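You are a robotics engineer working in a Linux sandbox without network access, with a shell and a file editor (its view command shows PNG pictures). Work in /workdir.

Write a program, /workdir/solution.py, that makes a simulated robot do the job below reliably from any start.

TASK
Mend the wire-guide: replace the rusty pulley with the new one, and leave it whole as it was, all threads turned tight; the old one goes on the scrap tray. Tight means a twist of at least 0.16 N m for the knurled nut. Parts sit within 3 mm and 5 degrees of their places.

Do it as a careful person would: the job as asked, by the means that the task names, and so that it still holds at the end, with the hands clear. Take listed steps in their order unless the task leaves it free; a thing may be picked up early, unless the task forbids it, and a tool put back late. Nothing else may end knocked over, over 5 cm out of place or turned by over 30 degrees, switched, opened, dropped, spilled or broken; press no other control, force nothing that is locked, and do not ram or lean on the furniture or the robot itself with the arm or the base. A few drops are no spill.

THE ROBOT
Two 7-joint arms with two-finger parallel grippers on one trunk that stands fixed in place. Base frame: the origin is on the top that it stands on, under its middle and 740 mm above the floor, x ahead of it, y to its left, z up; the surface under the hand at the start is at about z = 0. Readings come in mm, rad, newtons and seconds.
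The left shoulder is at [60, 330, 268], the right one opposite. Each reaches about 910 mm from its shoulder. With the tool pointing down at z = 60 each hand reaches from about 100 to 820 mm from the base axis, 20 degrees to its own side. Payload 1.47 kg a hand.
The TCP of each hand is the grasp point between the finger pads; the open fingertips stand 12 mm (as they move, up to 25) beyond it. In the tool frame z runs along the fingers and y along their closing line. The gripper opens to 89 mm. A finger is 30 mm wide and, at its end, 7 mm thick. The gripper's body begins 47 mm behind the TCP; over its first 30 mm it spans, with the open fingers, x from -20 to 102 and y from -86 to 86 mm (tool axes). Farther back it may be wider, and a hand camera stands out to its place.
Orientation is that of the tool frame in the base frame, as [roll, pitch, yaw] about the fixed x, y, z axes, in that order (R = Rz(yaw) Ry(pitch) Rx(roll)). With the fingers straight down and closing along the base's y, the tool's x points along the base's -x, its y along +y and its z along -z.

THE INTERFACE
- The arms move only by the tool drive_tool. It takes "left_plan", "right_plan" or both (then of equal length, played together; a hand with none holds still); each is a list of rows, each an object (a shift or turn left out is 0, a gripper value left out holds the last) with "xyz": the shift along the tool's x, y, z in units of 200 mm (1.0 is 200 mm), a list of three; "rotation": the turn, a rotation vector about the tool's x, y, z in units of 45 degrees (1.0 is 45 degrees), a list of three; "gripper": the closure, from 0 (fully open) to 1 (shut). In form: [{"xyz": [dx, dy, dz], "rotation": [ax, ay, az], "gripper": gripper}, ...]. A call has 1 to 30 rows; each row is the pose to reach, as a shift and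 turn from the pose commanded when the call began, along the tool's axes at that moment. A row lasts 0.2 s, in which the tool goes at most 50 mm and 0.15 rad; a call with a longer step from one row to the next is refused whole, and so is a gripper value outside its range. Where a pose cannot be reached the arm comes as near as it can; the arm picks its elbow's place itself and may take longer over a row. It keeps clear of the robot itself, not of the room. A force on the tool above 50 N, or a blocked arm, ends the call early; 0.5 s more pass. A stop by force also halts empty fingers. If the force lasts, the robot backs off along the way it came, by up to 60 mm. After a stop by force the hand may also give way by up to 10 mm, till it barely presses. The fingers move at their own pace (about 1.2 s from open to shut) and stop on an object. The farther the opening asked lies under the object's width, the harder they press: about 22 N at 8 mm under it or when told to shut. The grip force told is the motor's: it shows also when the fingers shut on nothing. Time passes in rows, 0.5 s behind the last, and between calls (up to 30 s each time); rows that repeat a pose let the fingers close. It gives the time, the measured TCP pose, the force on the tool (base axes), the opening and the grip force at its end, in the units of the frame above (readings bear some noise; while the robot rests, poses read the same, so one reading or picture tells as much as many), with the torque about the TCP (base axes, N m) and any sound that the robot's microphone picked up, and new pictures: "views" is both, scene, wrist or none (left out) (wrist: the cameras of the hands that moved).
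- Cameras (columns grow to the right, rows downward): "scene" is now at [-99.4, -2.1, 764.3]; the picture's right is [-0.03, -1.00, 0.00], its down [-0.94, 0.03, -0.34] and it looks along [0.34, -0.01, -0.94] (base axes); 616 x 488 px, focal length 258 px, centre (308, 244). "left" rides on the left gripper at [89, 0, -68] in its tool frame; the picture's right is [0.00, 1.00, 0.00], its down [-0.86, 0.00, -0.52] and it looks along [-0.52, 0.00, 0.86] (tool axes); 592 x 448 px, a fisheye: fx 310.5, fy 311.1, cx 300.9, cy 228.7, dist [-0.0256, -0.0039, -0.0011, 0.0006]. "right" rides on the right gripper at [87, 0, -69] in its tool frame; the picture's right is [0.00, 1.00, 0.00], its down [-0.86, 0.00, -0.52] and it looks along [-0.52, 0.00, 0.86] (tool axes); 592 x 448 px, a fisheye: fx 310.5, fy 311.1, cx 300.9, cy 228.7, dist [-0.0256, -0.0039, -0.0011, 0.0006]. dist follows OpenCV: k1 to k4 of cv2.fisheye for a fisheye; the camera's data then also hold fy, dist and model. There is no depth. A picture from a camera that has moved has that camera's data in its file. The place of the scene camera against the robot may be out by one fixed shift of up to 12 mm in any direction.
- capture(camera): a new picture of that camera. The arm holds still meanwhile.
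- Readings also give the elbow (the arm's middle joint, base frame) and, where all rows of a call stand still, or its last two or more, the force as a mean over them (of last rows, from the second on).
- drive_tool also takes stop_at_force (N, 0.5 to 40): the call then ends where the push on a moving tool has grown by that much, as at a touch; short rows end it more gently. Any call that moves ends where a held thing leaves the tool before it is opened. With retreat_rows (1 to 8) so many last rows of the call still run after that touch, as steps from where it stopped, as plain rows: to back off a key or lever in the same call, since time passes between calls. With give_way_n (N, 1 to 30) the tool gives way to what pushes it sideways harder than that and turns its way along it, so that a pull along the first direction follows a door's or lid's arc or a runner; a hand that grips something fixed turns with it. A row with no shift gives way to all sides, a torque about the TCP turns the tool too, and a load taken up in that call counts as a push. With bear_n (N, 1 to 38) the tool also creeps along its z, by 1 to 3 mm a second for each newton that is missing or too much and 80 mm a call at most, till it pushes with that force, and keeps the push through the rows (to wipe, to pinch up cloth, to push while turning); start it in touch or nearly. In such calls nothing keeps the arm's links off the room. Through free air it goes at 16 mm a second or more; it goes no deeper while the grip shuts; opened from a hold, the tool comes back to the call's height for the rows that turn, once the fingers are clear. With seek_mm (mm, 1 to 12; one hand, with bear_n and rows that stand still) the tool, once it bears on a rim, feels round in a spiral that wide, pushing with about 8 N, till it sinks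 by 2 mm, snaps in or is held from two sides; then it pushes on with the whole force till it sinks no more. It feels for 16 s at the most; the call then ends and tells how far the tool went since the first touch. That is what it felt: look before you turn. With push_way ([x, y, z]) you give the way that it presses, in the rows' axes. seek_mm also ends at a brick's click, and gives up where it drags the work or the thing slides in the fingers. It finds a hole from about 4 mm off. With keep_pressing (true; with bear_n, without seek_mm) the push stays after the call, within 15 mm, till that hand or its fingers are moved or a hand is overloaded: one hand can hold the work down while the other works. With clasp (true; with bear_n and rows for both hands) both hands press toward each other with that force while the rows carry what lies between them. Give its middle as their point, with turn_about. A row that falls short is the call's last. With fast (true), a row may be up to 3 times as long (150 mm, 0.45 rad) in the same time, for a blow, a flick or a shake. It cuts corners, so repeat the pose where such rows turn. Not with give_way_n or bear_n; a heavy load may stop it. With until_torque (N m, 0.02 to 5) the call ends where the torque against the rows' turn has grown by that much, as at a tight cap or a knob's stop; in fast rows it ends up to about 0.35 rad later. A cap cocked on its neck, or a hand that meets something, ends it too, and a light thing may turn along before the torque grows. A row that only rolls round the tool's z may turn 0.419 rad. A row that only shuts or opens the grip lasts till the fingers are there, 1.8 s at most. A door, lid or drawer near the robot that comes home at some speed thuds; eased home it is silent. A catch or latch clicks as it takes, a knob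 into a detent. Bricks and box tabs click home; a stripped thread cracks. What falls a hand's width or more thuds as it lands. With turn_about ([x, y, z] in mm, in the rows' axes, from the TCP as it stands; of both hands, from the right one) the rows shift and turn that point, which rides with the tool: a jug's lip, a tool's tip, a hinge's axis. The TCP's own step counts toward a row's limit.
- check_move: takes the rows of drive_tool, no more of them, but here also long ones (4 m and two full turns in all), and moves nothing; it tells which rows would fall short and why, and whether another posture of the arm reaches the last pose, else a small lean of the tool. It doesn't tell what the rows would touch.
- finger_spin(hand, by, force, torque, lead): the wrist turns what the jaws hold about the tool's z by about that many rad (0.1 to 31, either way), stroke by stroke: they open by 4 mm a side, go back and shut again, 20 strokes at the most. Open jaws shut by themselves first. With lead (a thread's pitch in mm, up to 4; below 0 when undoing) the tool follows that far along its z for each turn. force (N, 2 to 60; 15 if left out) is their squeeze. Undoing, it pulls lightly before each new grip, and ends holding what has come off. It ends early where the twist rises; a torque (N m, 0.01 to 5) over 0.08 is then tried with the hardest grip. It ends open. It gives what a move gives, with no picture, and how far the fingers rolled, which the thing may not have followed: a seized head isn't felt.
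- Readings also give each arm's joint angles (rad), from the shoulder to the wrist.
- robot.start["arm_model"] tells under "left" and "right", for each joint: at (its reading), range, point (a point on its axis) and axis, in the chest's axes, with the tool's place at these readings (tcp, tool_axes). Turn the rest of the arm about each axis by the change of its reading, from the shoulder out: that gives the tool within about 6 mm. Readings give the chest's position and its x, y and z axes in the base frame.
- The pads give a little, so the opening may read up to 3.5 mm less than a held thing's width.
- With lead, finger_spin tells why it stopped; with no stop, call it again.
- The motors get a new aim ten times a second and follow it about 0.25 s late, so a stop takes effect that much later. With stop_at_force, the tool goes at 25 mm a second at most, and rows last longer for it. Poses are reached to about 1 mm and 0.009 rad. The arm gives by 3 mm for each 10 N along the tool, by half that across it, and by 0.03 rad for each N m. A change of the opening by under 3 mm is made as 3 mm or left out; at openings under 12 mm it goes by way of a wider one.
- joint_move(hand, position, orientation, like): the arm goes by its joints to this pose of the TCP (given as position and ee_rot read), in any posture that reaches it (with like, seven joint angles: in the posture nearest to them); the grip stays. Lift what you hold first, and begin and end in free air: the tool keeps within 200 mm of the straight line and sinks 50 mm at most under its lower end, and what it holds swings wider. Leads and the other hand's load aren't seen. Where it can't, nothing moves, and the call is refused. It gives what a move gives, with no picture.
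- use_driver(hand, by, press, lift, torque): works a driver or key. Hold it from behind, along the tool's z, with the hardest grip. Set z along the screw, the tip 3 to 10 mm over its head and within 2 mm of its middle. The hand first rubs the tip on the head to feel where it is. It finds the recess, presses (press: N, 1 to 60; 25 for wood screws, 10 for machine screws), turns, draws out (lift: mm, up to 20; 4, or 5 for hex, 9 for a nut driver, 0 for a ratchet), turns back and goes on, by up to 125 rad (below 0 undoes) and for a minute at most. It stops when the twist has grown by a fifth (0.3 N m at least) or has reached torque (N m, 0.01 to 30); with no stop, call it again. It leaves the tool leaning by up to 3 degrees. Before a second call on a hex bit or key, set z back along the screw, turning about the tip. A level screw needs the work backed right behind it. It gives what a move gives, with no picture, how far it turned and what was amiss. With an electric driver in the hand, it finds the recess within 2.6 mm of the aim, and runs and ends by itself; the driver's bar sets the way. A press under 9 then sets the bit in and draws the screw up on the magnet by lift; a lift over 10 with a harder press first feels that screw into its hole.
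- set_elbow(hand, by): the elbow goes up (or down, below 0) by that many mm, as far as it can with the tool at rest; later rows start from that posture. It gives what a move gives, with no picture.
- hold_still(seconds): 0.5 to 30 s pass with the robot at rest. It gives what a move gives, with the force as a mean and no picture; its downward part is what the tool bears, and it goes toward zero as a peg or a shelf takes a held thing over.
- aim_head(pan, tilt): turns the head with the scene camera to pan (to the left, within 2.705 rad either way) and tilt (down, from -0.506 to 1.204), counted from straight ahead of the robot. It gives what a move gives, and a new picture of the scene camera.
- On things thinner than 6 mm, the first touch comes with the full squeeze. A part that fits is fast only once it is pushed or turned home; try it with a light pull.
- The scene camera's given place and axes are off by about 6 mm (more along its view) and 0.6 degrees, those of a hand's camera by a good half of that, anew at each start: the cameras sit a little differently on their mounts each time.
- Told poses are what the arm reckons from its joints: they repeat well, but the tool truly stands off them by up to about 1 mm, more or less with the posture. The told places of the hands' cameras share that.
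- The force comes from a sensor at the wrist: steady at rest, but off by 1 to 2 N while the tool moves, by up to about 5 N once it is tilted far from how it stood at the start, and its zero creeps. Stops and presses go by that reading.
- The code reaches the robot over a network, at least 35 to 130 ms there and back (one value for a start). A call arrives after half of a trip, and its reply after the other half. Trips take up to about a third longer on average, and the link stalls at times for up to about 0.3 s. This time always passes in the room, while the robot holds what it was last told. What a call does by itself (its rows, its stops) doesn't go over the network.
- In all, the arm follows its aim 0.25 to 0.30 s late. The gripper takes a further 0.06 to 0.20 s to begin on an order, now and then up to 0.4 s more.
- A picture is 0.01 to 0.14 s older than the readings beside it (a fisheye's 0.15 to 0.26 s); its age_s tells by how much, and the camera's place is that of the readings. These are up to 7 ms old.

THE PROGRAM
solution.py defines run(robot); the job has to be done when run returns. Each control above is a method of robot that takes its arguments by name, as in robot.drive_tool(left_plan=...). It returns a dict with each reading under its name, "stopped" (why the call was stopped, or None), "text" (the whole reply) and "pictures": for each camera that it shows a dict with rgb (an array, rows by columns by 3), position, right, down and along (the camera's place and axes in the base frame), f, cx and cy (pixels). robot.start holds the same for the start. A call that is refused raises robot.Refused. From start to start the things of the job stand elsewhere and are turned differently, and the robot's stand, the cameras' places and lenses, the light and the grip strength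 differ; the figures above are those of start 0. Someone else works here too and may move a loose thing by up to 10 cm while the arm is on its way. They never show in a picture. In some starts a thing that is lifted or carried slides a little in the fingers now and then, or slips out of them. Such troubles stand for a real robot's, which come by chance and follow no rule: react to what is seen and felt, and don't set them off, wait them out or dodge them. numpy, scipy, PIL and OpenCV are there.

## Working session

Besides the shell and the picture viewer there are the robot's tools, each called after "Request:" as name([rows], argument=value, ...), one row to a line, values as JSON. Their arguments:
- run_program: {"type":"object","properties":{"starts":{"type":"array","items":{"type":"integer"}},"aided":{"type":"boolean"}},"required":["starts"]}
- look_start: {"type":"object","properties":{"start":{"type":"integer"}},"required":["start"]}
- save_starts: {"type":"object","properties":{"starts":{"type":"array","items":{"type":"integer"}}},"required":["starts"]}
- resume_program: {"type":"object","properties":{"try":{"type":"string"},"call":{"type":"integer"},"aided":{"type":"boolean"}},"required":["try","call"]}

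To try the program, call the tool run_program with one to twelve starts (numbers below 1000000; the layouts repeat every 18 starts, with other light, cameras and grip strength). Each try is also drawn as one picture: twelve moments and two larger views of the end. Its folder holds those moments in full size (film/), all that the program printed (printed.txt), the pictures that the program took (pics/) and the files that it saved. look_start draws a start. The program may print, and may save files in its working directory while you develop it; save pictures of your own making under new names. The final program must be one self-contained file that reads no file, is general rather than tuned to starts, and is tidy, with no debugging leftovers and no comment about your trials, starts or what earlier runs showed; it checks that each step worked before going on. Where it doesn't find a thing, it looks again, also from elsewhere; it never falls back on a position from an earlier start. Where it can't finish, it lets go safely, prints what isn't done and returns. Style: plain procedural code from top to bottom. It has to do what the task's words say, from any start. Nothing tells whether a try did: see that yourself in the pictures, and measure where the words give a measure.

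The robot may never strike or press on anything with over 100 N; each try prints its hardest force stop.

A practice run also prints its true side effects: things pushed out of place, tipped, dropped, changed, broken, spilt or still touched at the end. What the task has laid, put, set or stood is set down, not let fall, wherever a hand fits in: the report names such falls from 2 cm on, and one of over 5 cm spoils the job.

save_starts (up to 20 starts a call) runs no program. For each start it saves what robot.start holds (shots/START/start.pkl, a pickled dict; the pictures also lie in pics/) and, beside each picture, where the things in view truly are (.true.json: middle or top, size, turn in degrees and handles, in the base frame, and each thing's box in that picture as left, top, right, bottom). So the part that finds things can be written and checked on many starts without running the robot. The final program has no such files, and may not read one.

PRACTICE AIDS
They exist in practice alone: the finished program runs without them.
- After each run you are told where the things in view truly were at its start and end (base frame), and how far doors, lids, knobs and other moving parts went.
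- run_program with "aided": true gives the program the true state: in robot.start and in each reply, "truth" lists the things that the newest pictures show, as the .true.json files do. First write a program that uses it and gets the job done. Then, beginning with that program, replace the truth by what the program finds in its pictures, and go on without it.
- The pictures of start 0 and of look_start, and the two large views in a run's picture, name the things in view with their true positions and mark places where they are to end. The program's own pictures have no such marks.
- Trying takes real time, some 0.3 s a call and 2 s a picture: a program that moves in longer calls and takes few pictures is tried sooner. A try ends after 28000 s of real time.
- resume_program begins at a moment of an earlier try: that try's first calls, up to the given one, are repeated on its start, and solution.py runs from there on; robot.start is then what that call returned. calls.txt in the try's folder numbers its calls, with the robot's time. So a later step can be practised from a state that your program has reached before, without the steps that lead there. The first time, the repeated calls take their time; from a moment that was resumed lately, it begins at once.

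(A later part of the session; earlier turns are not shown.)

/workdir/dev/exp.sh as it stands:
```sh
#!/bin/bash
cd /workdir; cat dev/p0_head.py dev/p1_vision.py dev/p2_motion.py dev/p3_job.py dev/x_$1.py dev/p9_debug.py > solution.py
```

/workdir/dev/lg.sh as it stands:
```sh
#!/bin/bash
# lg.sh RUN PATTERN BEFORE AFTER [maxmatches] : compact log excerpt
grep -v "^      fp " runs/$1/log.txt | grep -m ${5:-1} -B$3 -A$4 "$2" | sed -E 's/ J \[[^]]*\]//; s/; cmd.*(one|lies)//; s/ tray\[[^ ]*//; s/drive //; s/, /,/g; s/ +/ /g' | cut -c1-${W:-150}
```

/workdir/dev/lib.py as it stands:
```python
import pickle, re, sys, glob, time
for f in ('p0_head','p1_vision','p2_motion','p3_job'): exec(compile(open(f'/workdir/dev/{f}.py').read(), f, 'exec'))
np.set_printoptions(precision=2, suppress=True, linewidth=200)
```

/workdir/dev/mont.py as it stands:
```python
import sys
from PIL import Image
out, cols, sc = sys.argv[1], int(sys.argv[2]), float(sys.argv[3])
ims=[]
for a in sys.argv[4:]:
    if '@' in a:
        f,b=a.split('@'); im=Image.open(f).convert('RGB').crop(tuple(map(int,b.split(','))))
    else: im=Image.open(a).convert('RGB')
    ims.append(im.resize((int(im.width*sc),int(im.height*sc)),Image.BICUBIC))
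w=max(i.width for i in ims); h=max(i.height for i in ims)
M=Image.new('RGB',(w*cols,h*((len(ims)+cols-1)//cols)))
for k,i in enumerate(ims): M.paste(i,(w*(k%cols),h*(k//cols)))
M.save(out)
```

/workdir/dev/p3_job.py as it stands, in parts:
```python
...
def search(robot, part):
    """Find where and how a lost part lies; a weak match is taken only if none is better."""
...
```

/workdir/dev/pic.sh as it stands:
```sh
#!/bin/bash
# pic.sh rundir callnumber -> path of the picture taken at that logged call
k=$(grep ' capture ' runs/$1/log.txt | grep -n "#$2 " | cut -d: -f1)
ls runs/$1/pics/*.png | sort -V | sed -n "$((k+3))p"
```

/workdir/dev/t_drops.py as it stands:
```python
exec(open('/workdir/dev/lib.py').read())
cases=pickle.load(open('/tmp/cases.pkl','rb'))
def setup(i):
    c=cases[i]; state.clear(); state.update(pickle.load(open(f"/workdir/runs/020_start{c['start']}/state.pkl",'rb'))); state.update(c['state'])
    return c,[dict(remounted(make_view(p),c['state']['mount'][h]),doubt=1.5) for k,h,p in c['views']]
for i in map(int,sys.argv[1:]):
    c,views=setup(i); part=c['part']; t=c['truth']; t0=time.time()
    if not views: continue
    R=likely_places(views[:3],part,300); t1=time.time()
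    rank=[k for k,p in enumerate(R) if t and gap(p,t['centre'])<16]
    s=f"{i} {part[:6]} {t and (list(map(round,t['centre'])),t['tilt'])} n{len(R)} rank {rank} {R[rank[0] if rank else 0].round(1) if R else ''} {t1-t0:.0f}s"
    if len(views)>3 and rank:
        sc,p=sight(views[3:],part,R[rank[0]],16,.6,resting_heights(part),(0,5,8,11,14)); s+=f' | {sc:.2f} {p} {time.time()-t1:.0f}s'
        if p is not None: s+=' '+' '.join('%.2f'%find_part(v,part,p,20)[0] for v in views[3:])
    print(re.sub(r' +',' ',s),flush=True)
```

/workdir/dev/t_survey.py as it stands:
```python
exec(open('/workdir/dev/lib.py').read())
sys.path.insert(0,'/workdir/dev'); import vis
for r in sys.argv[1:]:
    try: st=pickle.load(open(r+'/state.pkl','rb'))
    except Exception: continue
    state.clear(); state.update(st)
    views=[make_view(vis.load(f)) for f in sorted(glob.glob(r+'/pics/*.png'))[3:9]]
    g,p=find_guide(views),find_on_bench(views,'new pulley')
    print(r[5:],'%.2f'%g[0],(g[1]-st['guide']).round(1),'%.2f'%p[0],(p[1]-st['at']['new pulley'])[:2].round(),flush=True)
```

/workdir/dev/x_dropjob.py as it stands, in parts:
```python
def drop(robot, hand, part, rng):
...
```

Request:
run_program(starts=[18,22,25,23], aided=true)

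```text
start 18: the program ran to its end; ended at 2080 s after 2584 calls; force stops 0; side effects: none; picture: runs/021_start18/film.png
truly, at the start (base frame, mm): new pulley middle [74.0, 225.0, 7.0], turned 178.0 degrees; pulley bridge middle [170.0, 44.0, 77.0], turned -90.0 degrees; knurled nut middle [170.0, 70.0, 92.0], turned -90.0 degrees; rusty pulley middle [170.0, 70.0, 65.0], turned -90.0 degrees; scrap tray middle [203.0, -198.0, 14.0], turned -145.0 degrees; leaflet middle [474.0, 82.0, 133.0], turned -86.0 degrees; clamp strap middle [420.0, -370.0, 6.0], turned -93.0 degrees; guide wheel carton middle [545.0, 500.0, 25.0], turned -82.0 degrees
truly, at the end (base frame, mm): pulley spacer middle [170.0, 70.0, 52.0], turned -90.0 degrees; new pulley middle [170.0, 70.0, 65.0], turned -93.0 degrees; pulley bridge middle [170.0, 44.0, 77.0], turned -90.0 degrees; knurled nut middle [170.0, 70.0, 92.0], turned -98.0 degrees; rusty pulley middle [207.0, -198.0, 11.0], turned -152.0 degrees; scrap tray middle [203.0, -198.0, 14.0], turned -145.0 degrees; leaflet middle [476.0, 82.0, 133.0], turned -87.0 degrees
Could not take the nut off: test drop
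Could not take the bridge off: test drop
Could not screw the nut on tight: the fingers missed the nut
Could not screw the nut on tight: the right arm did not get where it was sent
Could not screw the nut on tight: the fingers missed the nut
Could not screw the nut on tight: the right arm did not get where it was sent
Could not screw the nut on tight: the fingers missed the nut
Could not screw the nut on tight: the right arm did not get where it was sent
Could not screw the nut on tight: the fingers missed the nut
Could not screw the nut on tight: the fingers missed the nut
Could not screw the nut on tight: the fingers missed the nut
The wire-guide is mended; the nut was turned to 0.26 N m.
calls 2584 t 2080.1 cpu 267 elbow 219.0 fmax 7

start 22: the program ran to its end; ended at 1033 s after 888 calls; force stops 0; side effects: none; picture: runs/021_start22/film.png
truly, at the start (base frame, mm): new pulley middle [91.0, 210.0, 7.0], turned -124.0 degrees; pulley bridge middle [170.0, -56.0, 77.0], turned -90.0 degrees; knurled nut middle [170.0, -30.0, 92.0], turned -90.0 degrees; rusty pulley middle [170.0, -30.0, 65.0], turned -90.0 degrees; scrap tray middle [269.0, -331.0, 14.0], turned 11.0 degrees; leaflet middle [418.0, 15.0, 133.0], turned -94.0 degrees; clamp strap middle [420.0, -470.0, 6.0], turned -93.0 degrees
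truly, at the end (base frame, mm): pulley spacer middle [170.0, -30.0, 52.0], turned -90.0 degrees; new pulley middle [30.0, 227.0, 7.0], turned -129.0 degrees; pulley bridge middle [267.0, 17.0, 5.0], turned -105.0 degrees; knurled nut middle [239.0, 89.0, 14.0], turned -120.0 degrees; rusty pulley middle [266.0, -332.0, 11.0], turned -146.0 degrees; scrap tray middle [268.0, -331.0, 14.0], turned 11.0 degrees; leaflet middle [426.0, 15.0, 133.0], turned -94.0 degrees
Could not take the nut off: test drop
Could not take the bridge off: test drop
Could not put the new pulley on: the fingers missed the new pulley
Could not put the new pulley on: the fingers missed the new pulley
Could not put the new pulley on: the fingers missed the new pulley
Could not put the new pulley on: the fingers missed the new pulley
Could not put the new pulley on: the fingers missed the new pulley
Could not put the new pulley on: the fingers missed the new pulley
Could not put the new pulley on: the left hand has no clear way up
Could not put the new pulley on: the fingers missed the new pulley
Could not put the new pulley on: the fingers missed the new pulley
Could not put the new pulley on: the fingers missed the new pulley
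Could not put the new pulley on: the fingers missed the new pulley
Could not put the new pulley on: the fingers missed the new pulley
Not done: put the new pulley on; put the bridge back; screw the nut on tight
calls 888 t 1033.2 cpu 131 elbow 423.1 fmax 9

start 25: the program ran to its end; ended at 4630 s after 4804 calls; force stops 12, the hardest at 83 N; side effects: none; picture: runs/021_start25/film.png
truly, at the start (base frame, mm): new pulley middle [135.0, 166.0, 7.0], turned 85.0 degrees; pulley bridge middle [170.0, 44.0, 77.0], turned -90.0 degrees; knurled nut middle [170.0, 70.0, 92.0], turned -90.0 degrees; rusty pulley middle [170.0, 70.0, 65.0], turned -90.0 degrees; scrap tray middle [75.0, -155.0, 14.0], turned -110.0 degrees; leaflet middle [431.0, 184.0, 133.0], turned -98.0 degrees; guide wheel carton middle [545.0, 500.0, 25.0], turned -82.0 degrees
truly, at the end (base frame, mm): 
Could not take the nut off: test drop
Could not take the nut off: the nut slipped out of the fingers
Could not take the nut off: the right arm did not get where it was sent
Could not take the nut off: the right arm did not get where it was sent
Could not take the nut off: the right arm did not get where it was sent
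Could not take the nut off: the left arm did not get where it was sent
Could not take the bridge off: test drop
Could not screw the nut on tight: the nut slipped out of the fingers
Could not screw the nut on tight: the nut is not to be seen
Could not screw the nut on tight: the right arm did not get where it was sent
Could not screw the nut on tight: the right arm did not get where it was sent
Could not screw the nut on tight: the right arm did not get where it was sent
Could not screw the nut on tight: the right arm did not get where it was sent
Could not screw the nut on tight: the right arm did not get where it was sent
Could not screw the nut on tight: the right arm did not get where it was sent
Could not screw the nut on tight: the right arm did not get where it was sent
Could not screw the nut on tight: the right arm did not get where it was sent
Could not screw the nut on tight: the right arm did not get where it was sent
Could not screw the nut on tight: the right arm did not get where it was sent
Not done: screw the nut on tight
calls 4804 t 4629.8 cpu 939 elbow 344.9 fmax 27

start 23: the program ran to its end; ended at 1597 s after 2012 calls; force stops 1, the hardest at 60 N; side effects: wh nut on the floor; picture: runs/021_start23/film.png
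truly, at the start (base frame, mm): new pulley middle [261.0, 227.0, 7.0], turned 148.0 degrees; pulley bridge middle [170.0, 44.0, 77.0], turned -90.0 degrees; knurled nut middle [170.0, 70.0, 92.0], turned -90.0 degrees; rusty pulley middle [170.0, 70.0, 65.0], turned -90.0 degrees; scrap tray middle [193.0, -172.0, 14.0], turned 36.0 degrees; leaflet middle [441.0, 74.0, 133.0], turned -97.0 degrees; guide wheel carton middle [545.0, 500.0, 25.0], turned -82.0 degrees; clamp strap middle [420.0, -370.0, 6.0], turned -93.0 degrees
truly, at the end (base frame, mm): new pulley middle [170.0, 70.0, 65.0], turned 167.0 degrees; pulley bridge middle [170.0, 44.0, 77.0], turned 91.0 degrees; rusty pulley middle [194.0, -174.0, 11.0], turned -97.0 degrees; scrap tray middle [193.0, -172.0, 14.0], turned 36.0 degrees
Could not take the nut off: test drop
Could not take the bridge off: test drop
Could not screw the nut on tight: the fingers missed the nut
Could not screw the nut on tight: there is no clear way to the axle for the nut
Could not screw the nut on tight: the fingers missed the nut
Could not screw the nut on tight: the fingers missed the nut
Could not screw the nut on tight: the right arm did not get where it was sent
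Could not screw the nut on tight: the left hand has no clear way up
Could not screw the nut on tight: the left hand has no clear way up
Could not screw the nut on tight: the left hand has no clear way up
Could not screw the nut on tight: the left hand has no clear way up
Could not screw the nut on tight: the left hand has no clear way up
Could not screw the nut on tight: the left hand has no clear way up
Could not screw the nut on tight: the left hand has no clear way up
Could not raise the hand: the left hand has no clear way up
Not done: screw the nut on tight
calls 2012 t 1596.7 cpu 310 elbow 198.3 fmax 7
```

```bash
cd /workdir
W=170 dev/lg.sh 021_start18 "^screw_on" 0 200 | grep -v " check \|hold_\|refit" | sed -E 's/ (new|bridge|rusty)\[[^ ]*//g' | head -70
```

```text
screw_on nut
pick nut right
search nut
 #416 614.4 r 19 [292.9,70.4,196.6] [-0.002,-0.523] F [0.8,0.5,-0.5] M 0.0 w 60.4 0.0 
 #418 capture right nut[299,68,14]176/90
 #420 619.5 r 15 [293.3,70.2,196.6] [0.0,1.047] F [0.6,0.6,-0.3] M 0.0 w 60.4 0.1 
 #422 capture right nut[299,68,14]176/90
 #424 624.6 r 15 [293.1,69.6,196.6] [0.0,2.618] F [1.0,0.7,-0.3] M 0.0 w 60.4 0.2 
 #426 capture right nut[299,68,14]176/90
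 #452 643.9 r 12 [291.9,71.6,51.4] [-0.002,1.244] F [0.7,0.9,-0.3] M 0.0 w 60.4 0.1 
 #453 646.7 r 11 [289.8,72.4,91.5] [-0.002,0.001] F [0.7,0.6,-0.2] M 0.0 w 60.4 0.2 
 #455 capture right nut[299,68,14]176/90
 #457 651.0 r 11 [289.7,72.9,91.6] [-0.002,1.047] F [0.8,0.7,-0.1] M -0.01 w 60.4 0.1 
 #459 capture right nut[299,68,14]176/90
 #461 656.2 r 15 [290.1,72.6,90.8] [0.0,2.62] F [0.8,0.7,-0.4] M -0.02 w 60.4 0.0 
 #463 capture right nut[299,68,14]176/90
 sight nut 3 0.69 [298.27 70.78 -3.2 0. 1.57]
 #465 661.6 r 11 [298.1,70.2,86.3] [-0.002,1.515] F [1.0,0.7,-0.1] M -0.01 w 39.2 0.1 
locate right nut
 #467 capture right nut[299,68,14]176/90
 found nut 0.66 [298.87 71.58 -3.2 0. 1.57]
 #468 663.8 r 1 [299.2,71.4,58.2] [-0.002,1.517] F [0.8,0.9,0.1] M 0.0 w 39.2 0.2 
 #469 665.7 r 4 stop6 [298.3,71.6,26.0] [0.0,1.515] F [0.9,0.8,-0.1] M 0.0 w 39.2 0.1 
 #470 667.1 r 1 [298.3,71.5,25.9] [0.0,1.515] F [0.6,0.6,-0.1] M -0.01 w 27.6 27.7 
 #471 668.2 r 2 stop20 [299.1,72.1,38.1] [0.0,1.515] F [0.8,0.8,-1.0] M -0.01 w 27.6 27.7 
lay_aside right right
 #473 671.7 r 12 [292.3,57.5,57.9] [-1.197,1.571] F [-1.4,0.0,-4.4] M -0.2 w 27.6 27.8 
 #474 672.6 r 1 [292.3,57.6,57.5] [-1.196,1.569] F [-1.2,0.0,-4.3] M -0.18 w 27.6 28.0 
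 #475 674.4 r 4 stop4 [292.3,57.9,27.3] [-1.196,1.567] F [-1.5,0.0,-4.2] M -0.22 w 27.6 28.0 
 #476 676.1 r 9 stop3 [292.5,58.2,23.5] [-1.197,1.574] F [-1.3,0.0,-3.2] M -0.21 w 27.6 27.9 TOUCH
 #477 677.9 r 4 [291.7,57.4,78.9] [-1.197,1.574] F [-1.2,0.1,-3.8] M -0.18 w 39.6 0.1 
locate right nut 0.63
 #479 capture right nut[293,62,10]172/0
 found nut 0.86 [291.66 61.51 -3.14 0. 0. ]
pick nut right
 #481 682.9 r 13 [291.4,62.1,86.0] [-0.003,1.053] F [0.6,0.8,-0.2] M 0.0 w 39.6 0.1 
locate right nut
 #483 capture right nut[293,62,10]172/0
 found nut 0.85 [292.26 61.91 -3.14 0. 0. ]
 #484 685.0 r 1 [292.1,61.7,57.4] [-0.002,1.053] F [0.8,0.8,-0.2] M -0.01 w 39.6 0.2 
 #485 686.9 r 4 stop6 [292.1,62.1,25.8] [0.0,1.053] F [0.9,0.8,-0.2] M -0.01 w 39.6 0.1 
 #486 688.4 r 1 [292.1,62.1,26.0] [-0.002,1.053] F [0.9,0.7,0.1] M -0.01 w 27.6 27.6 
 #487 689.5 r 2 stop20 [292.2,62.4,38.5] [-0.002,1.051] F [0.5,1.0,-1.2] M -0.01 w 27.6 28.0 
 #489 691.9 r 8 [168.2,69.6,137.2] [0.0,1.573] F [0.8,0.7,-1.0] M -0.02 w 27.6 27.9 
 #490 capture right nut[169,69,120]-158/0
 sits_well right -> True
 grip [-0.11 0. 13. ] [168.2 69.49 -2.62 111.2 0. ]
slide_on right [169.19 69.98 108. 1.57 0. ] 10.2
 #491 693.1 r 2 [168.6,69.7,124.1] [0.002,1.571] F [0.7,0.8,-0.6] M 0.0 w 27.6 28.3 
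 #492 695.3 r 7 stop4 [169.2,70.0,116.3] [0.002,1.571] F [2.1,0.7,0.6] M 0.0 w 27.2 27.2 TOUCH
 #493 696.1 r 1 [169.2,70.0,116.3] [0.002,1.571] F [2.3,0.7,0.4] M 0.0 w 27.2 27.9 
 #494 697.3 r 9 stop5 [169.2,70.0,116.3] [0.002,1.573] F [1.5,0.9,0.1] M 0.02 w 27.2 27.4 TOUCH
 #495 699.7 r 7 [168.2,69.8,110.6] [0.0,2.295] F [0.7,0.7,-0.1] M -0.01 w 36.4 0.1 
TROUBLE in screw_on the fingers missed the nut
let_go
 #496 700.7 r 1 [168.2,69.8,110.6] [0.0,2.295] F [0.7,0.7,-0.3] M -0.01 w 46.4 0.1 
 #497 702.6 r 5 stop25 [166.2,68.3,137.3] [0.0,2.288] F [0.8,0.6,-0.4] M -0.02 w 46.4 0.1 
screw_on nut
pick nut right
search nut
 #499 707.9 r 22 [169.5,69.6,195.9] [-0.007,-0.258] F [0.7,0.8,0.0] M -0.01 w 60.4 0.0 
 #501 capture right nut[170,70,99]-162/0
 #503 713.0 r 15 [169.4,69.4,195.6] [-0.006,1.309] F [0.6,0.6,-0.2] M -0.02 w 60.4 0.0 
 #505 capture right nut[170,70,99]-162/0
 #579 724.7 r 7 [169.3,70.0,195.5] [-0.005,1.833] F [0.8,0.9,-0.5] M -0.01 w 60.4 0.1 
 #581 capture right nut[170,70,99]-162/0
 #583 740.6 r 19 [168.9,64.7,172.5] [-0.005,-0.262] F [0.8,0.8,-0.3] M -0.02 w 60.4 0.1 
 #585 capture right nut[170,70,99]-162/0
 #587 745.7 r 15 [168.6,64.3,172.9] [-0.002,1.309] F [0.9,0.7,-0.3] M -0.01 w 60.4 0.1 
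 #589 capture right nut[170,70,99]-162/0
```

```bash
cd /workdir && J(){ grep -E "#($2) " runs/$1/log.txt | sed -E 's/ M .* J / J /; s/, /,/g; s/ +/ /g; s/drive //' | cut -c1-200; }; J 021_start18 "471|473|477|481|489|495"; for s in 23 25; do echo == $s; grep -n -B2 "did not get where" runs/021_start$s/log.txt | grep "#" | sed -E 's/ M .* J / J /; s/, /,/g; s/ +/ /g; s/drive //' | cut -c1-210 | head -14; done; W=170 dev/lg.sh 021_start22 "missed" 9 0 2 | sed -E 's/ (nut|bridge|rusty)\[[^ ]*//g'
```

```text
 #471 668.2 r 2 stop20 [299.1,72.1,38.1] [0.0,1.515] F [0.8,0.8,-1.0] J [ 0.7 0.4 -0.2 -0.3] 
 #473 671.7 r 12 [292.3,57.5,57.9] [-1.197,1.571] F [-1.4,0.0,-4.4] J [-0.7 1.2 0.2 -2. ] 
 #477 677.9 r 4 [291.7,57.4,78.9] [-1.197,1.574] F [-1.2,0.1,-3.8] J [-0.8 1.3 0.2 -1.9] 
 #481 682.9 r 13 [291.4,62.1,86.0] [-0.003,1.053] F [0.6,0.8,-0.2] J [ 0.3 1.3 2.1 -2.4] 
 #489 691.9 r 8 [168.2,69.6,137.2] [0.0,1.573] F [0.8,0.7,-1.0] J [ 0.4 1.5 2.1 -2.5] 
 #495 699.7 r 7 [168.2,69.8,110.6] [0.0,2.295] F [0.7,0.7,-0.1] J [ 0.4 1.7 1.7 -3.1] 
== 23
1866- #1968 1503.3 r 17 [226.9,-871.6,93.0] [0.026,0.405] F [-0.8,-2.4,1.2] J [-1.9 0.7 -0.5 -1.3] the force on the tool passed its limit at 60 N (the readings are from after the stop); cmd is now the measured 
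== 25
856- #888 640.6 r 21 [531.6,-66.0,303.0] [0.002,2.178] F [0.3,-0.1,-0.7] J [-0.2 0.8 -0.2 -1.5] 
857- #889 646.0 r 21 [580.9,-549.9,97.7] [0.0,1.21] F [0.2,7.5,14.5] J [-0.7 0.3 -0.2 -1.5] 
1056- #1113 926.6 r 17 [210.1,-855.8,94.6] [-0.067,-0.101] F [-0.2,15.3,5.9] J [-1.9 0.7 -0.3 -1. ] the force on the tool passed its limit at 61 N (the readings are from after the stop); cmd is now the measured
1258- #1343 1213.2 r 17 [209.0,-863.9,96.2] [-0.054,-0.08] F [-0.5,-0.4,-0.7] J [-1.9 0.7 -0.4 -1. ] the force on the tool passed its limit at 60 N (the readings are from after the stop); cmd is now the measure
1486- #1609 1577.9 l 9 stop3 [254.7,180.6,23.1] [-1.201,-1.573] F [-0.4,-1.0,1.1] J [-1.2 0.8 1.1 -3.1] TOUCH; cmd now lies stops so far=2,the hardest at 61 N
1487- #1610 1579.8 l 4 [255.5,180.7,60.7] [-1.199,-1.571] F [-0.7,-0.8,-0.4] J [-1.3 1. 1.2 -3. ] stops so far=2,the hardest at 61 N
2507- #2689 2525.2 r 16 [412.8,-84.9,237.4] [0.003,1.369] F [0.6,0.0,-0.9] J [ 0.3 0.3 0.1 -0.8] stops so far=2,the hardest at 61 N
2508- #2690 2528.5 r 16 [641.9,-126.0,142.5] [0.009,0.038] F [-0.4,-1.4,3.9] J [ 0.2 0.2 -0.1 0.4] the force on the tool passed its limit at 50 N (the readings are from after the stop); cmd is now the measured 
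2899- #3110 2786.7 r 17 [226.2,-874.9,97.7] [0.014,0.162] F [-0.7,-3.0,-1.7] J [-0.7 -0.7 0.4 -1.7] the force on the tool passed its limit at 79 N (the readings are from after the stop); cmd is now the measured
3019- #3255 2976.5 r 17 [224.3,-874.9,93.7] [0.01,0.161] F [-0.4,-4.4,-3.0] J [-1.8 0.6 -0.5 -1.1] the force on the tool passed its limit at 60 N (the readings are from after the stop); cmd is now the measured 
3214- #3475 3184.9 r 17 [224.2,-872.7,94.0] [0.007,0.148] F [-3.3,-1.7,-1.6] J [-1.8 0.6 -0.4 -1.1] the force on the tool passed its limit at 73 N (the readings are from after the stop); cmd is now the measured
3450- #3737 3419.4 r 17 [226.5,-871.6,93.4] [0.038,0.401] F [-2.9,-2.8,-0.3] J [-1.9 0.7 -0.5 -1.3] the force on the tool passed its limit at 61 N (the readings are from after the stop); cmd is now the measured
3628- #3939 3684.6 joint r 0 [406.3,-232.0,390.1] [-0.26,0.279] F [0.6,0.2,-0.9] J [ 0.3 0. 0. -0. ] stops so far=7,the hardest at 79 N
3629- #3941 3688.5 r 19 [588.5,-173.5,92.6] [-0.086,-0.775] F [-1.5,1.1,1.2] J [ 0.2 0.1 -0.2 1.2] the force on the tool passed its limit at 79 N (the readings are from after the stop); cmd is now the measured 
 found new pulley 0.58 [ 89.99 210.01 0. 8. 0. ]
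 mount [ 2.64 3.28 -2.5 0.12 0.16 0.07] [ 89.99 210.01 0. 8. 0. ]
 #412 468.4 l 4 [92.5,203.5,95.1] [0.593,-1.302] F [-0.4,-0.3,-0.2] M -0.03 w 54.0 0.0 
locate left new pulley
 #414 capture left new[91,210,7]-124/0
 found new pulley 0.56 [ 90.19 208.61 0. 8. 0. ]
 #415 470.4 l 1 [92.5,201.2,67.9] [0.595,-1.302] F [0.0,0.0,0.1] M 0.0 w 54.0 0.0 
 #416 473.0 l 4 stop6 [93.7,200.3,36.3] [0.591,-1.302] F [-0.6,-0.3,-0.1] M -0.05 w 54.0 0.1 
 #417 475.2 l 1 [94.0,198.6,39.2] [0.597,-1.309] F [0.6,-0.5,2.6] M -0.02 w 26.6 0.1 the held thing left the tool
TROUBLE in pick the fingers missed the new pulley
TROUBLE in put_on the fingers missed the new pulley
```

```bash
cd /workdir && cat > dev/ev.sh <<'E'
#!/bin/bash
# ev.sh RUN PART FROMPATTERN [n] : event-level log for one part
others=$(echo "new bridge rusty nut tray" | tr ' ' '\n' | grep -v "^$2" | tr '\n' '|' | sed 's/|$//')
sed -n "/$3/,\$p" runs/$1/log.txt | sed -E "s/ ($others)\[[^ ]*//g" | awk '/ capture /{k=$4; if(k!=last&&k!=""){print $1,k}; last=k; next} / check |hold_|refit|^locate|^let_go|^pick|TROUBLE in (screw_on|put_on|take_off)|grip \[/{next} /#[0-9]/{ if(/TOUCH|left the tool|limit/) print; next} {print}' | sed -E 's/; cmd.*//; s/ F .* w / w /; s/, /,/g; s/ +/ /g; s/drive //; s/stops so far.*//' | cut -c1-${W:-130} | head -${4:-60}
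E
chmod +x dev/ev.sh; dev/ev.sh 021_start23 nut "^screw_on" 75
```

```text
screw_on nut
search nut
#701 nut[308,72,14]-174/90
 sight nut 3 0.60 [307.02 74.33 -3. 0. 1.57]
 found nut 0.60 [308.02 75.33 -3.02 0. 1.57]
lay_aside right right
 #806 993.0 r 9 stop3 [277.8,124.4,23.2] [-1.203,1.564] w 27.7 27.8 J [-0.5 1.2 0.1 -2. ] TOUCH
#809 nut[278,137,10]127/0
 found nut 0.86 [277.5 137.02 3.13 0. 0. ]
 found nut 0.86 [277.5 136.82 3.13 0. 0. ]
#820 nut[170,70,121]143/0
 sits_well right -> True
slide_on right [170.13 70.38 107.9 1.31 0. ] 10.2
 #824 1013.7 r 8 stop5 [170.2,71.0,115.7] [0.0,1.307] w 27.7 28.2 J [ 0.4 1.4 2.1 -2.3] TOUCH
screw_on nut
search nut
#831 nut[170,70,99]144/0
 sight nut 3 0.87 [168.67 69.15 0. 90. 0. ]
 found nut 0.82 [170.07 70.15 0. 90. 0. ]
unscrew right
lay_aside right right
 #1257 1137.3 r 9 stop3 [278.4,138.0,25.4] [0.0,1.567] w 26.9 27.8 J [ 0.5 1.3 1.8 -2.9] TOUCH
#1260 nut[278,138,10]105/0
 found nut 0.89 [278.6 138.3 -1.31 0. 0. ]
screw_on nut
search nut
 sight nut 3 0.86 [277.58 136.79 0. 0. 0. ]
 found nut 0.87 [278.38 137.99 -0. 0. 0. ]
#1511 nut[168,70,120]120/0
 sits_well right -> True
slide_on right [169.61 68.45 108.11 1.31 0. ] 10.2
 #1513 1217.5 r 7 stop4 [167.8,68.7,119.2] [-0.005,1.288] w 27.2 27.5 J [ 0.4 1.4 2.1 -2.2] TOUCH
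 #1516 1226.4 r 8 stop5 [169.3,68.3,115.8] [-0.005,1.288] w 26.9 27.6 J [ 0.4 1.4 2.1 -2.2] TOUCH
screw_on nut
search nut
#1523 nut[170,70,99]120/0
 sight nut 3 0.85 [168.61 69.47 0. 90. 0. ]
 found nut 0.84 [170.21 70.27 0. 90. 0. ]
unscrew right
#1700 nut[167,69,124]120/0
 sits_well right -> True
slide_on right [169.84 70.14 106.6 2.88 0. ] 10.2
 #1702 1305.6 r 7 stop4 [168.0,69.0,115.8] [-0.002,2.284] w 27.2 28.5 J [ 0.4 1.7 1.8 -3.1] TOUCH
 #1704 1307.6 r 9 stop5 [168.0,69.0,115.8] [-0.002,2.284] w 27.2 27.8 J [ 0.4 1.7 1.8 -3.1] TOUCH
screw_on nut
search nut
#1711 nut[-1038,2578,-728]34/51
 sight nut 3 0.27 [154.51 -36.01 -1.8 46. 0.89]
 sight nut 3 0.20 [147.64 -64.93 0. 8. 0.89]
 sight nut 3 0.35 [169. 86.86 2.8 82. 0.89]
 sight nut 3 0.00 None
 #1968 1503.3 r 17 [226.9,-871.6,93.0] [0.026,0.405] w 58.8 0.0 J [-1.9 0.7 -0.5 -1.3] the force on the tool passed its limit at 6
TROUBLE in search the right arm did not get where it was sent
TROUBLE in pick the right arm did not get where it was sent
screw_on nut
search nut
 sight nut 3 0.00 None
TROUBLE in search the left hand has no clear way up
TROUBLE in pick the left hand has no clear way up
screw_on nut
search nut
TROUBLE in search the left hand has no clear way up
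TROUBLE in pick the left hand has no clear way up
screw_on nut
search nut
TROUBLE in search the left hand has no clear way up
TROUBLE in pick the left hand has no clear way up
screw_on nut
search nut
TROUBLE in search the left hand has no clear way up
TROUBLE in pick the left hand has no clear way up
screw_on nut
search nut
TROUBLE in search the left hand has no clear way up
TROUBLE in pick the left hand has no clear way up
```

```bash
cd /workdir && dev/ev.sh 021_start25 nut "^take_off" 24; echo ...; dev/ev.sh 021_start25 nut "^screw_on" 16; python3 dev/mont.py /tmp/a.png 2 1.2 runs/021_start25/map.png runs/021_start25/pics/000_scene.png $(ls runs/021_start25/film/*.png | tail -2)
```

```text
take_off nut
#60 nut[170,70,92]-90/0
 found nut 0.87 [169.63 69.79 -1.62 82. 0. ]
unscrew right
TROUBLE in pick test drop
take_off nut
search nut
#123 nut[310,30,10]90/0
 sight nut 3 0.87 [305.19 24.85 0. 0. 0. ]
 found nut 0.84 [308.99 29.65 -3.14 0. 0. ]
 found nut 0.83 [308.59 29.65 -3.14 0. 0. ]
lay_aside right right
 #219 293.7 r 9 [244.8,181.0,60.7] [-0.002,2.349] w 13.0 0.1 J [ 1.4 -0.2 0.1 -1.2] the held thing left the tool
TROUBLE in lay_aside the nut slipped out of the fingers
take_off nut
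search nut
#226 nut[288,524,14]86/90
 sight nut 3 0.19 [57.51 31.83 -1.4 0. 0.89]
 sight nut 3 0.18 [141.27 185.09 0. 14. 0. ]
TROUBLE in search the right arm did not get where it was sent
TROUBLE in pick the right arm did not get where it was sent
take_off nut
search nut
 sight nut 3 0.23 [135.06 -54.77 -1.6 8. 0.89]
...
screw_on nut
#1889 nut[255,175,10]-46/0
 found nut 0.89 [254.29 175.01 0. 0. 0. ]
 #1895 1906.8 r 8 [192.5,97.3,136.6] [0.0,1.307] w 12.2 0.0 J [ 1.1 0.2 -0. -0. ] the held thing left the tool
screw_on nut
search nut
 sight nut 3 0.18 [200.96 -59.43 -2.2 8. 0.89]
 sight nut 3 0.22 [143.49 -82.04 2. 8. 0.89]
 sight nut 3 0.15 [357.24 217.46 -2.8 0. 0.89]
 sight nut 3 0.34 [151.88 -38.53 0. 46. 0.89]
 sight nut 2 0.00 None
TROUBLE in search the nut is not to be seen
TROUBLE in pick the nut is not to be seen
screw_on nut
search nut
 sight nut 3 0.32 [152.64 -32.15 0. 46. 1.57]
```

View /tmp/a.png

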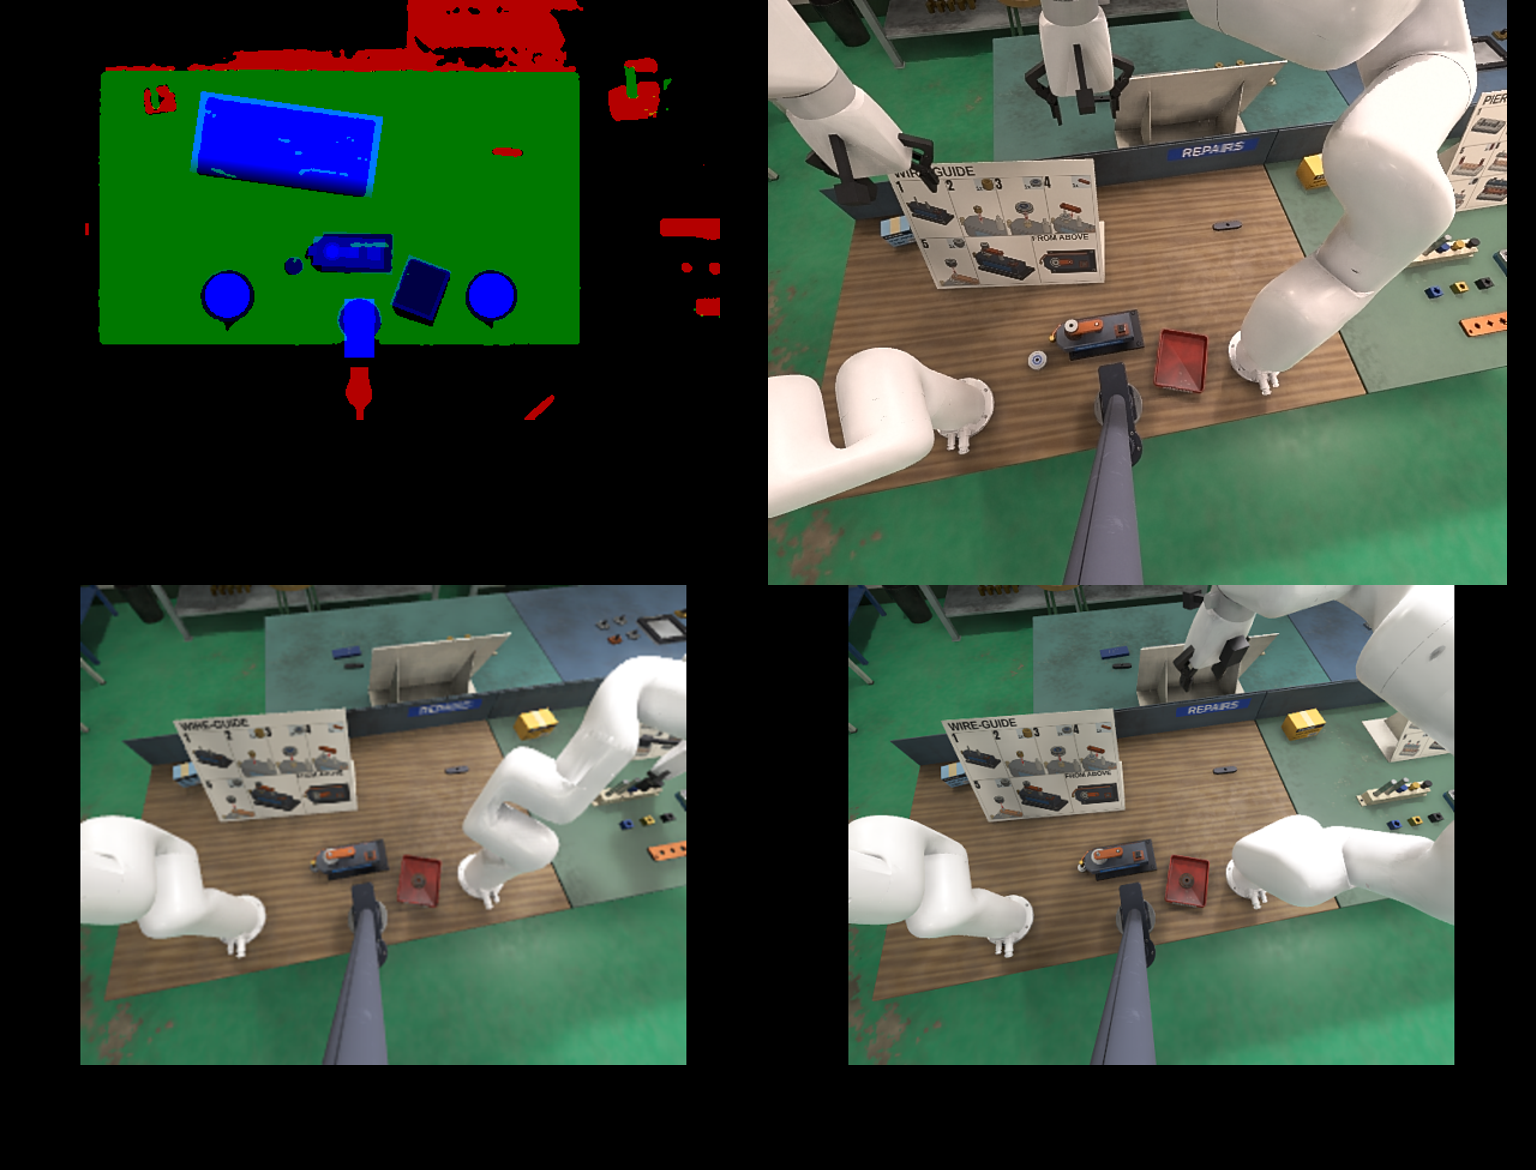

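```bash
cd /workdir && grep " capture" runs/021_start25/log.txt | grep -A4 "#1889" | cut -c1-60; python3 dev/mont.py /tmp/a.png 3 1 $(for n in $(grep " capture" runs/021_start25/log.txt | grep -A3 "#1889" | tail -3 | awk '{print substr($1,2)}'); do dev/pic.sh 021_start25 $n; done); W=170 dev/lg.sh 021_start25 "#1895 " 5 4; W=170 dev/lg.sh 021_start25 "#219 " 4 4
```

```text
  #1889 capture right new[170,70,65]73/0 bridge[170,44,77]-8
  #1901 capture right
  #1905 capture right
  #1909 capture right
  #1938 capture right
 found nut 0.89 [254.29 175.01 0. 0. 0. ]
 #1890 1900.3 r 1 [253.9,174.8,56.9] [0.004,1.309] F [0.7,0.2,-1.2] M 0.02 w 39.2 0.1 stops so far=2,the hardest at 61 N
 #1891 1902.3 r 4 stop6 [253.6,174.1,25.2] [0.004,1.309] F [0.5,-0.1,-1.1] M 0.02 w 39.2 0.0 stops so far=2,the hardest at 61 N
 #1892 1903.8 r 1 [253.6,174.1,25.4] [0.004,1.309] F [0.8,0.0,-0.9] M 0.01 w 27.7 28.0 stops so far=2,the hardest at 61 N
 #1893 1904.9 r 2 stop20 [253.5,174.6,37.3] [0.004,1.309] F [0.7,-0.1,-2.0] M 0.01 w 27.7 28.0 stops so far=2,the hardest at 61 N
 #1895 1906.8 r 8 [192.5,97.3,136.6] [0.0,1.307] F [0.8,-0.1,-1.5] M 0.02 w 12.2 0.0 the held thing left the tool stops so far=2,the hardest at 61 N
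TROUBLE in screw_on the nut slipped out of the fingers
let_go
 #1896 1908.2 r 1 [192.2,97.4,136.3] [0.002,1.309] F [0.6,0.1,-0.9] M 0.02 w 22.3 0.0 stops so far=2,the hardest at 61 N
 #1897 1910.8 r 5 stop25 [192.3,97.4,181.5] [0.0,1.309] F [0.9,0.1,-1.1] M 0.01 w 22.3 0.1 stops so far=2,the hardest at 61 N
 #215 287.9 r 4 stop6 [297.4,30.9,25.7] [-0.003,2.875] F [0.1,0.1,-0.2] M 0.01 w 40.0 0.1 
 #216 289.6 r 1 [297.4,30.9,25.8] [-0.003,2.875] F [0.1,0.3,0.1] M 0.01 w 26.6 27.8 
 #217 290.8 r 2 stop20 [297.2,31.4,37.4] [-0.003,2.875] F [-0.1,0.0,-0.8] M 0.01 w 26.6 28.2 
lay_aside right right
 #219 293.7 r 9 [244.8,181.0,60.7] [-0.002,2.349] F [-0.2,-0.3,-0.2] M 0.01 w 13.0 0.1 the held thing left the tool
TROUBLE in lay_aside the nut slipped out of the fingers
TROUBLE in take_off the nut slipped out of the fingers
let_go
 #220 295.1 r 1 [244.8,181.0,60.6] [-0.002,2.349] F [-0.3,-0.1,-0.3] M 0.01 w 22.7 0.1 
```

View /tmp/a.png

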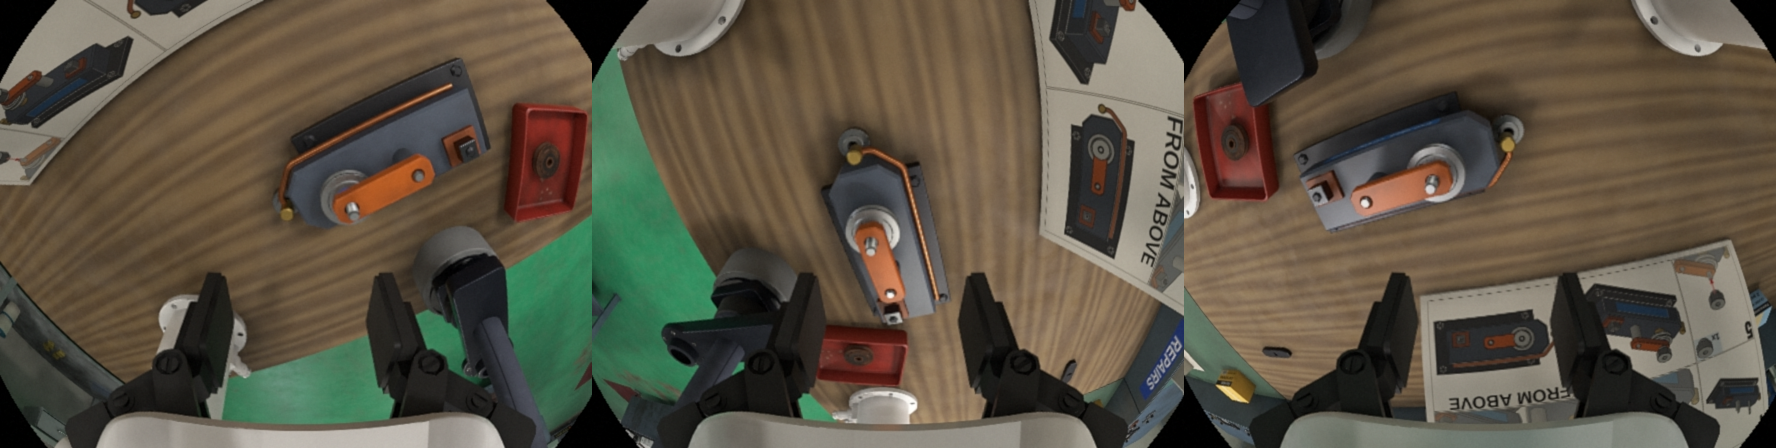

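```bash
cd /workdir && cat > dev/slips.py <<'E'
import re,sys,glob
for f in sorted(sum([glob.glob(f'runs/{p}*/log.txt') for p in sys.argv[1:]],[])):
    L=open(f).read().split('\n')
    for i,l in enumerate(L):
        m=re.match(r'TROUBLE in (\w+) the (\w+).* slipped',l)
        if m and not L[i-1].startswith('TROUBLE'):
            k=m[2]; pos=re.search(r'\[(.*?)\]',L[i-1])[1]
            prev=[x for x in L[:i-1] if ' drive ' in x][-1]
            after=next((re.search(k+r'(\[\S*)',x) for x in L[i:] if ' capture ' in x),None)
            print(f[5:-8],k,m[1][:8],'from',[round(float(v)) for v in re.search(r'\[(.*?)\]',prev)[1].split(',')],'at',[round(float(v)) for v in pos.split(',')],'->',after and after[1])
E
python3 dev/slips.py 013 014 015 016 017 018 019 020 021 | sed 's/, /,/g'
```

```text
013_start1 bridge put_on from [385,-140,40] at [383,-87,156] -> None
015_start1 bridge put_on from [494,77,40] at [483,69,142] -> [472,41,5]149/180
015_start3 nut lay_asid from [171,169,131] at [222,267,92] -> [162,345,14]175/90
015_start9 bridge lay_asid from [171,145,127] at [224,282,73] -> None
017_start11 new put_on from [424,-249,39] at [423,-250,129] -> [425,-264,7]132/0
017_start11 new lay_asid from [178,183,58] at [179,183,56] -> [178,182,7]-180/0
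017_start11 new put_on from [178,181,38] at [172,69,140] -> [92,167,7]-174/180
017_start11 new put_on from [93,167,38] at [98,159,140] -> None
017_start13 rusty pick from [170,170,84] at [170,170,117] -> [170,170,65]-88/0
017_start13 new lay_asid from [203,380,41] at [222,317,89] -> [161,415,7]-39/180
017_start13 nut screw_on from [284,173,39] at [220,172,143] -> [225,313,10]0/180
017_start13 nut screw_on from [288,172,41] at [287,172,125] -> None
017_start13 nut screw_on from [287,175,40] at [287,174,125] -> [291,166,14]-129/90
017_start17 nut lay_asid from [171,-30,142] at [178,82,142] -> [178,145,10]-6/0
017_start5 nut pick from [169,70,121] at [169,71,134] -> [170,70,99]74/0
017_start5 bridge lay_asid from [170,45,128] at [212,28,142] -> [335,3,12]-97/60
017_start9 nut lay_asid from [171,171,132] at [274,170,148] -> [261,170,10]-19/0
017_start9 rusty scrap_ru from [169,170,127] at [140,-103,141] -> [140,-121,11]-98/0
019_start4 bridge pick from [170,-66,91] at [172,-66,120] -> [170,-56,77]-90/0
019_start4 nut screw_on from [225,89,38] at [200,37,116] -> [259,41,10]-12/180
019_start4 nut pick from [262,45,26] at [262,45,38] -> [261,43,10]-7/180
019_start4 nut screw_on from [263,47,38] at [201,-6,137] -> [237,29,10]-51/0
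021_start25 nut lay_asid from [297,31,37] at [245,181,61] -> [288,524,14]86/90
021_start25 nut screw_on from [254,175,37] at [192,97,137] -> None
```

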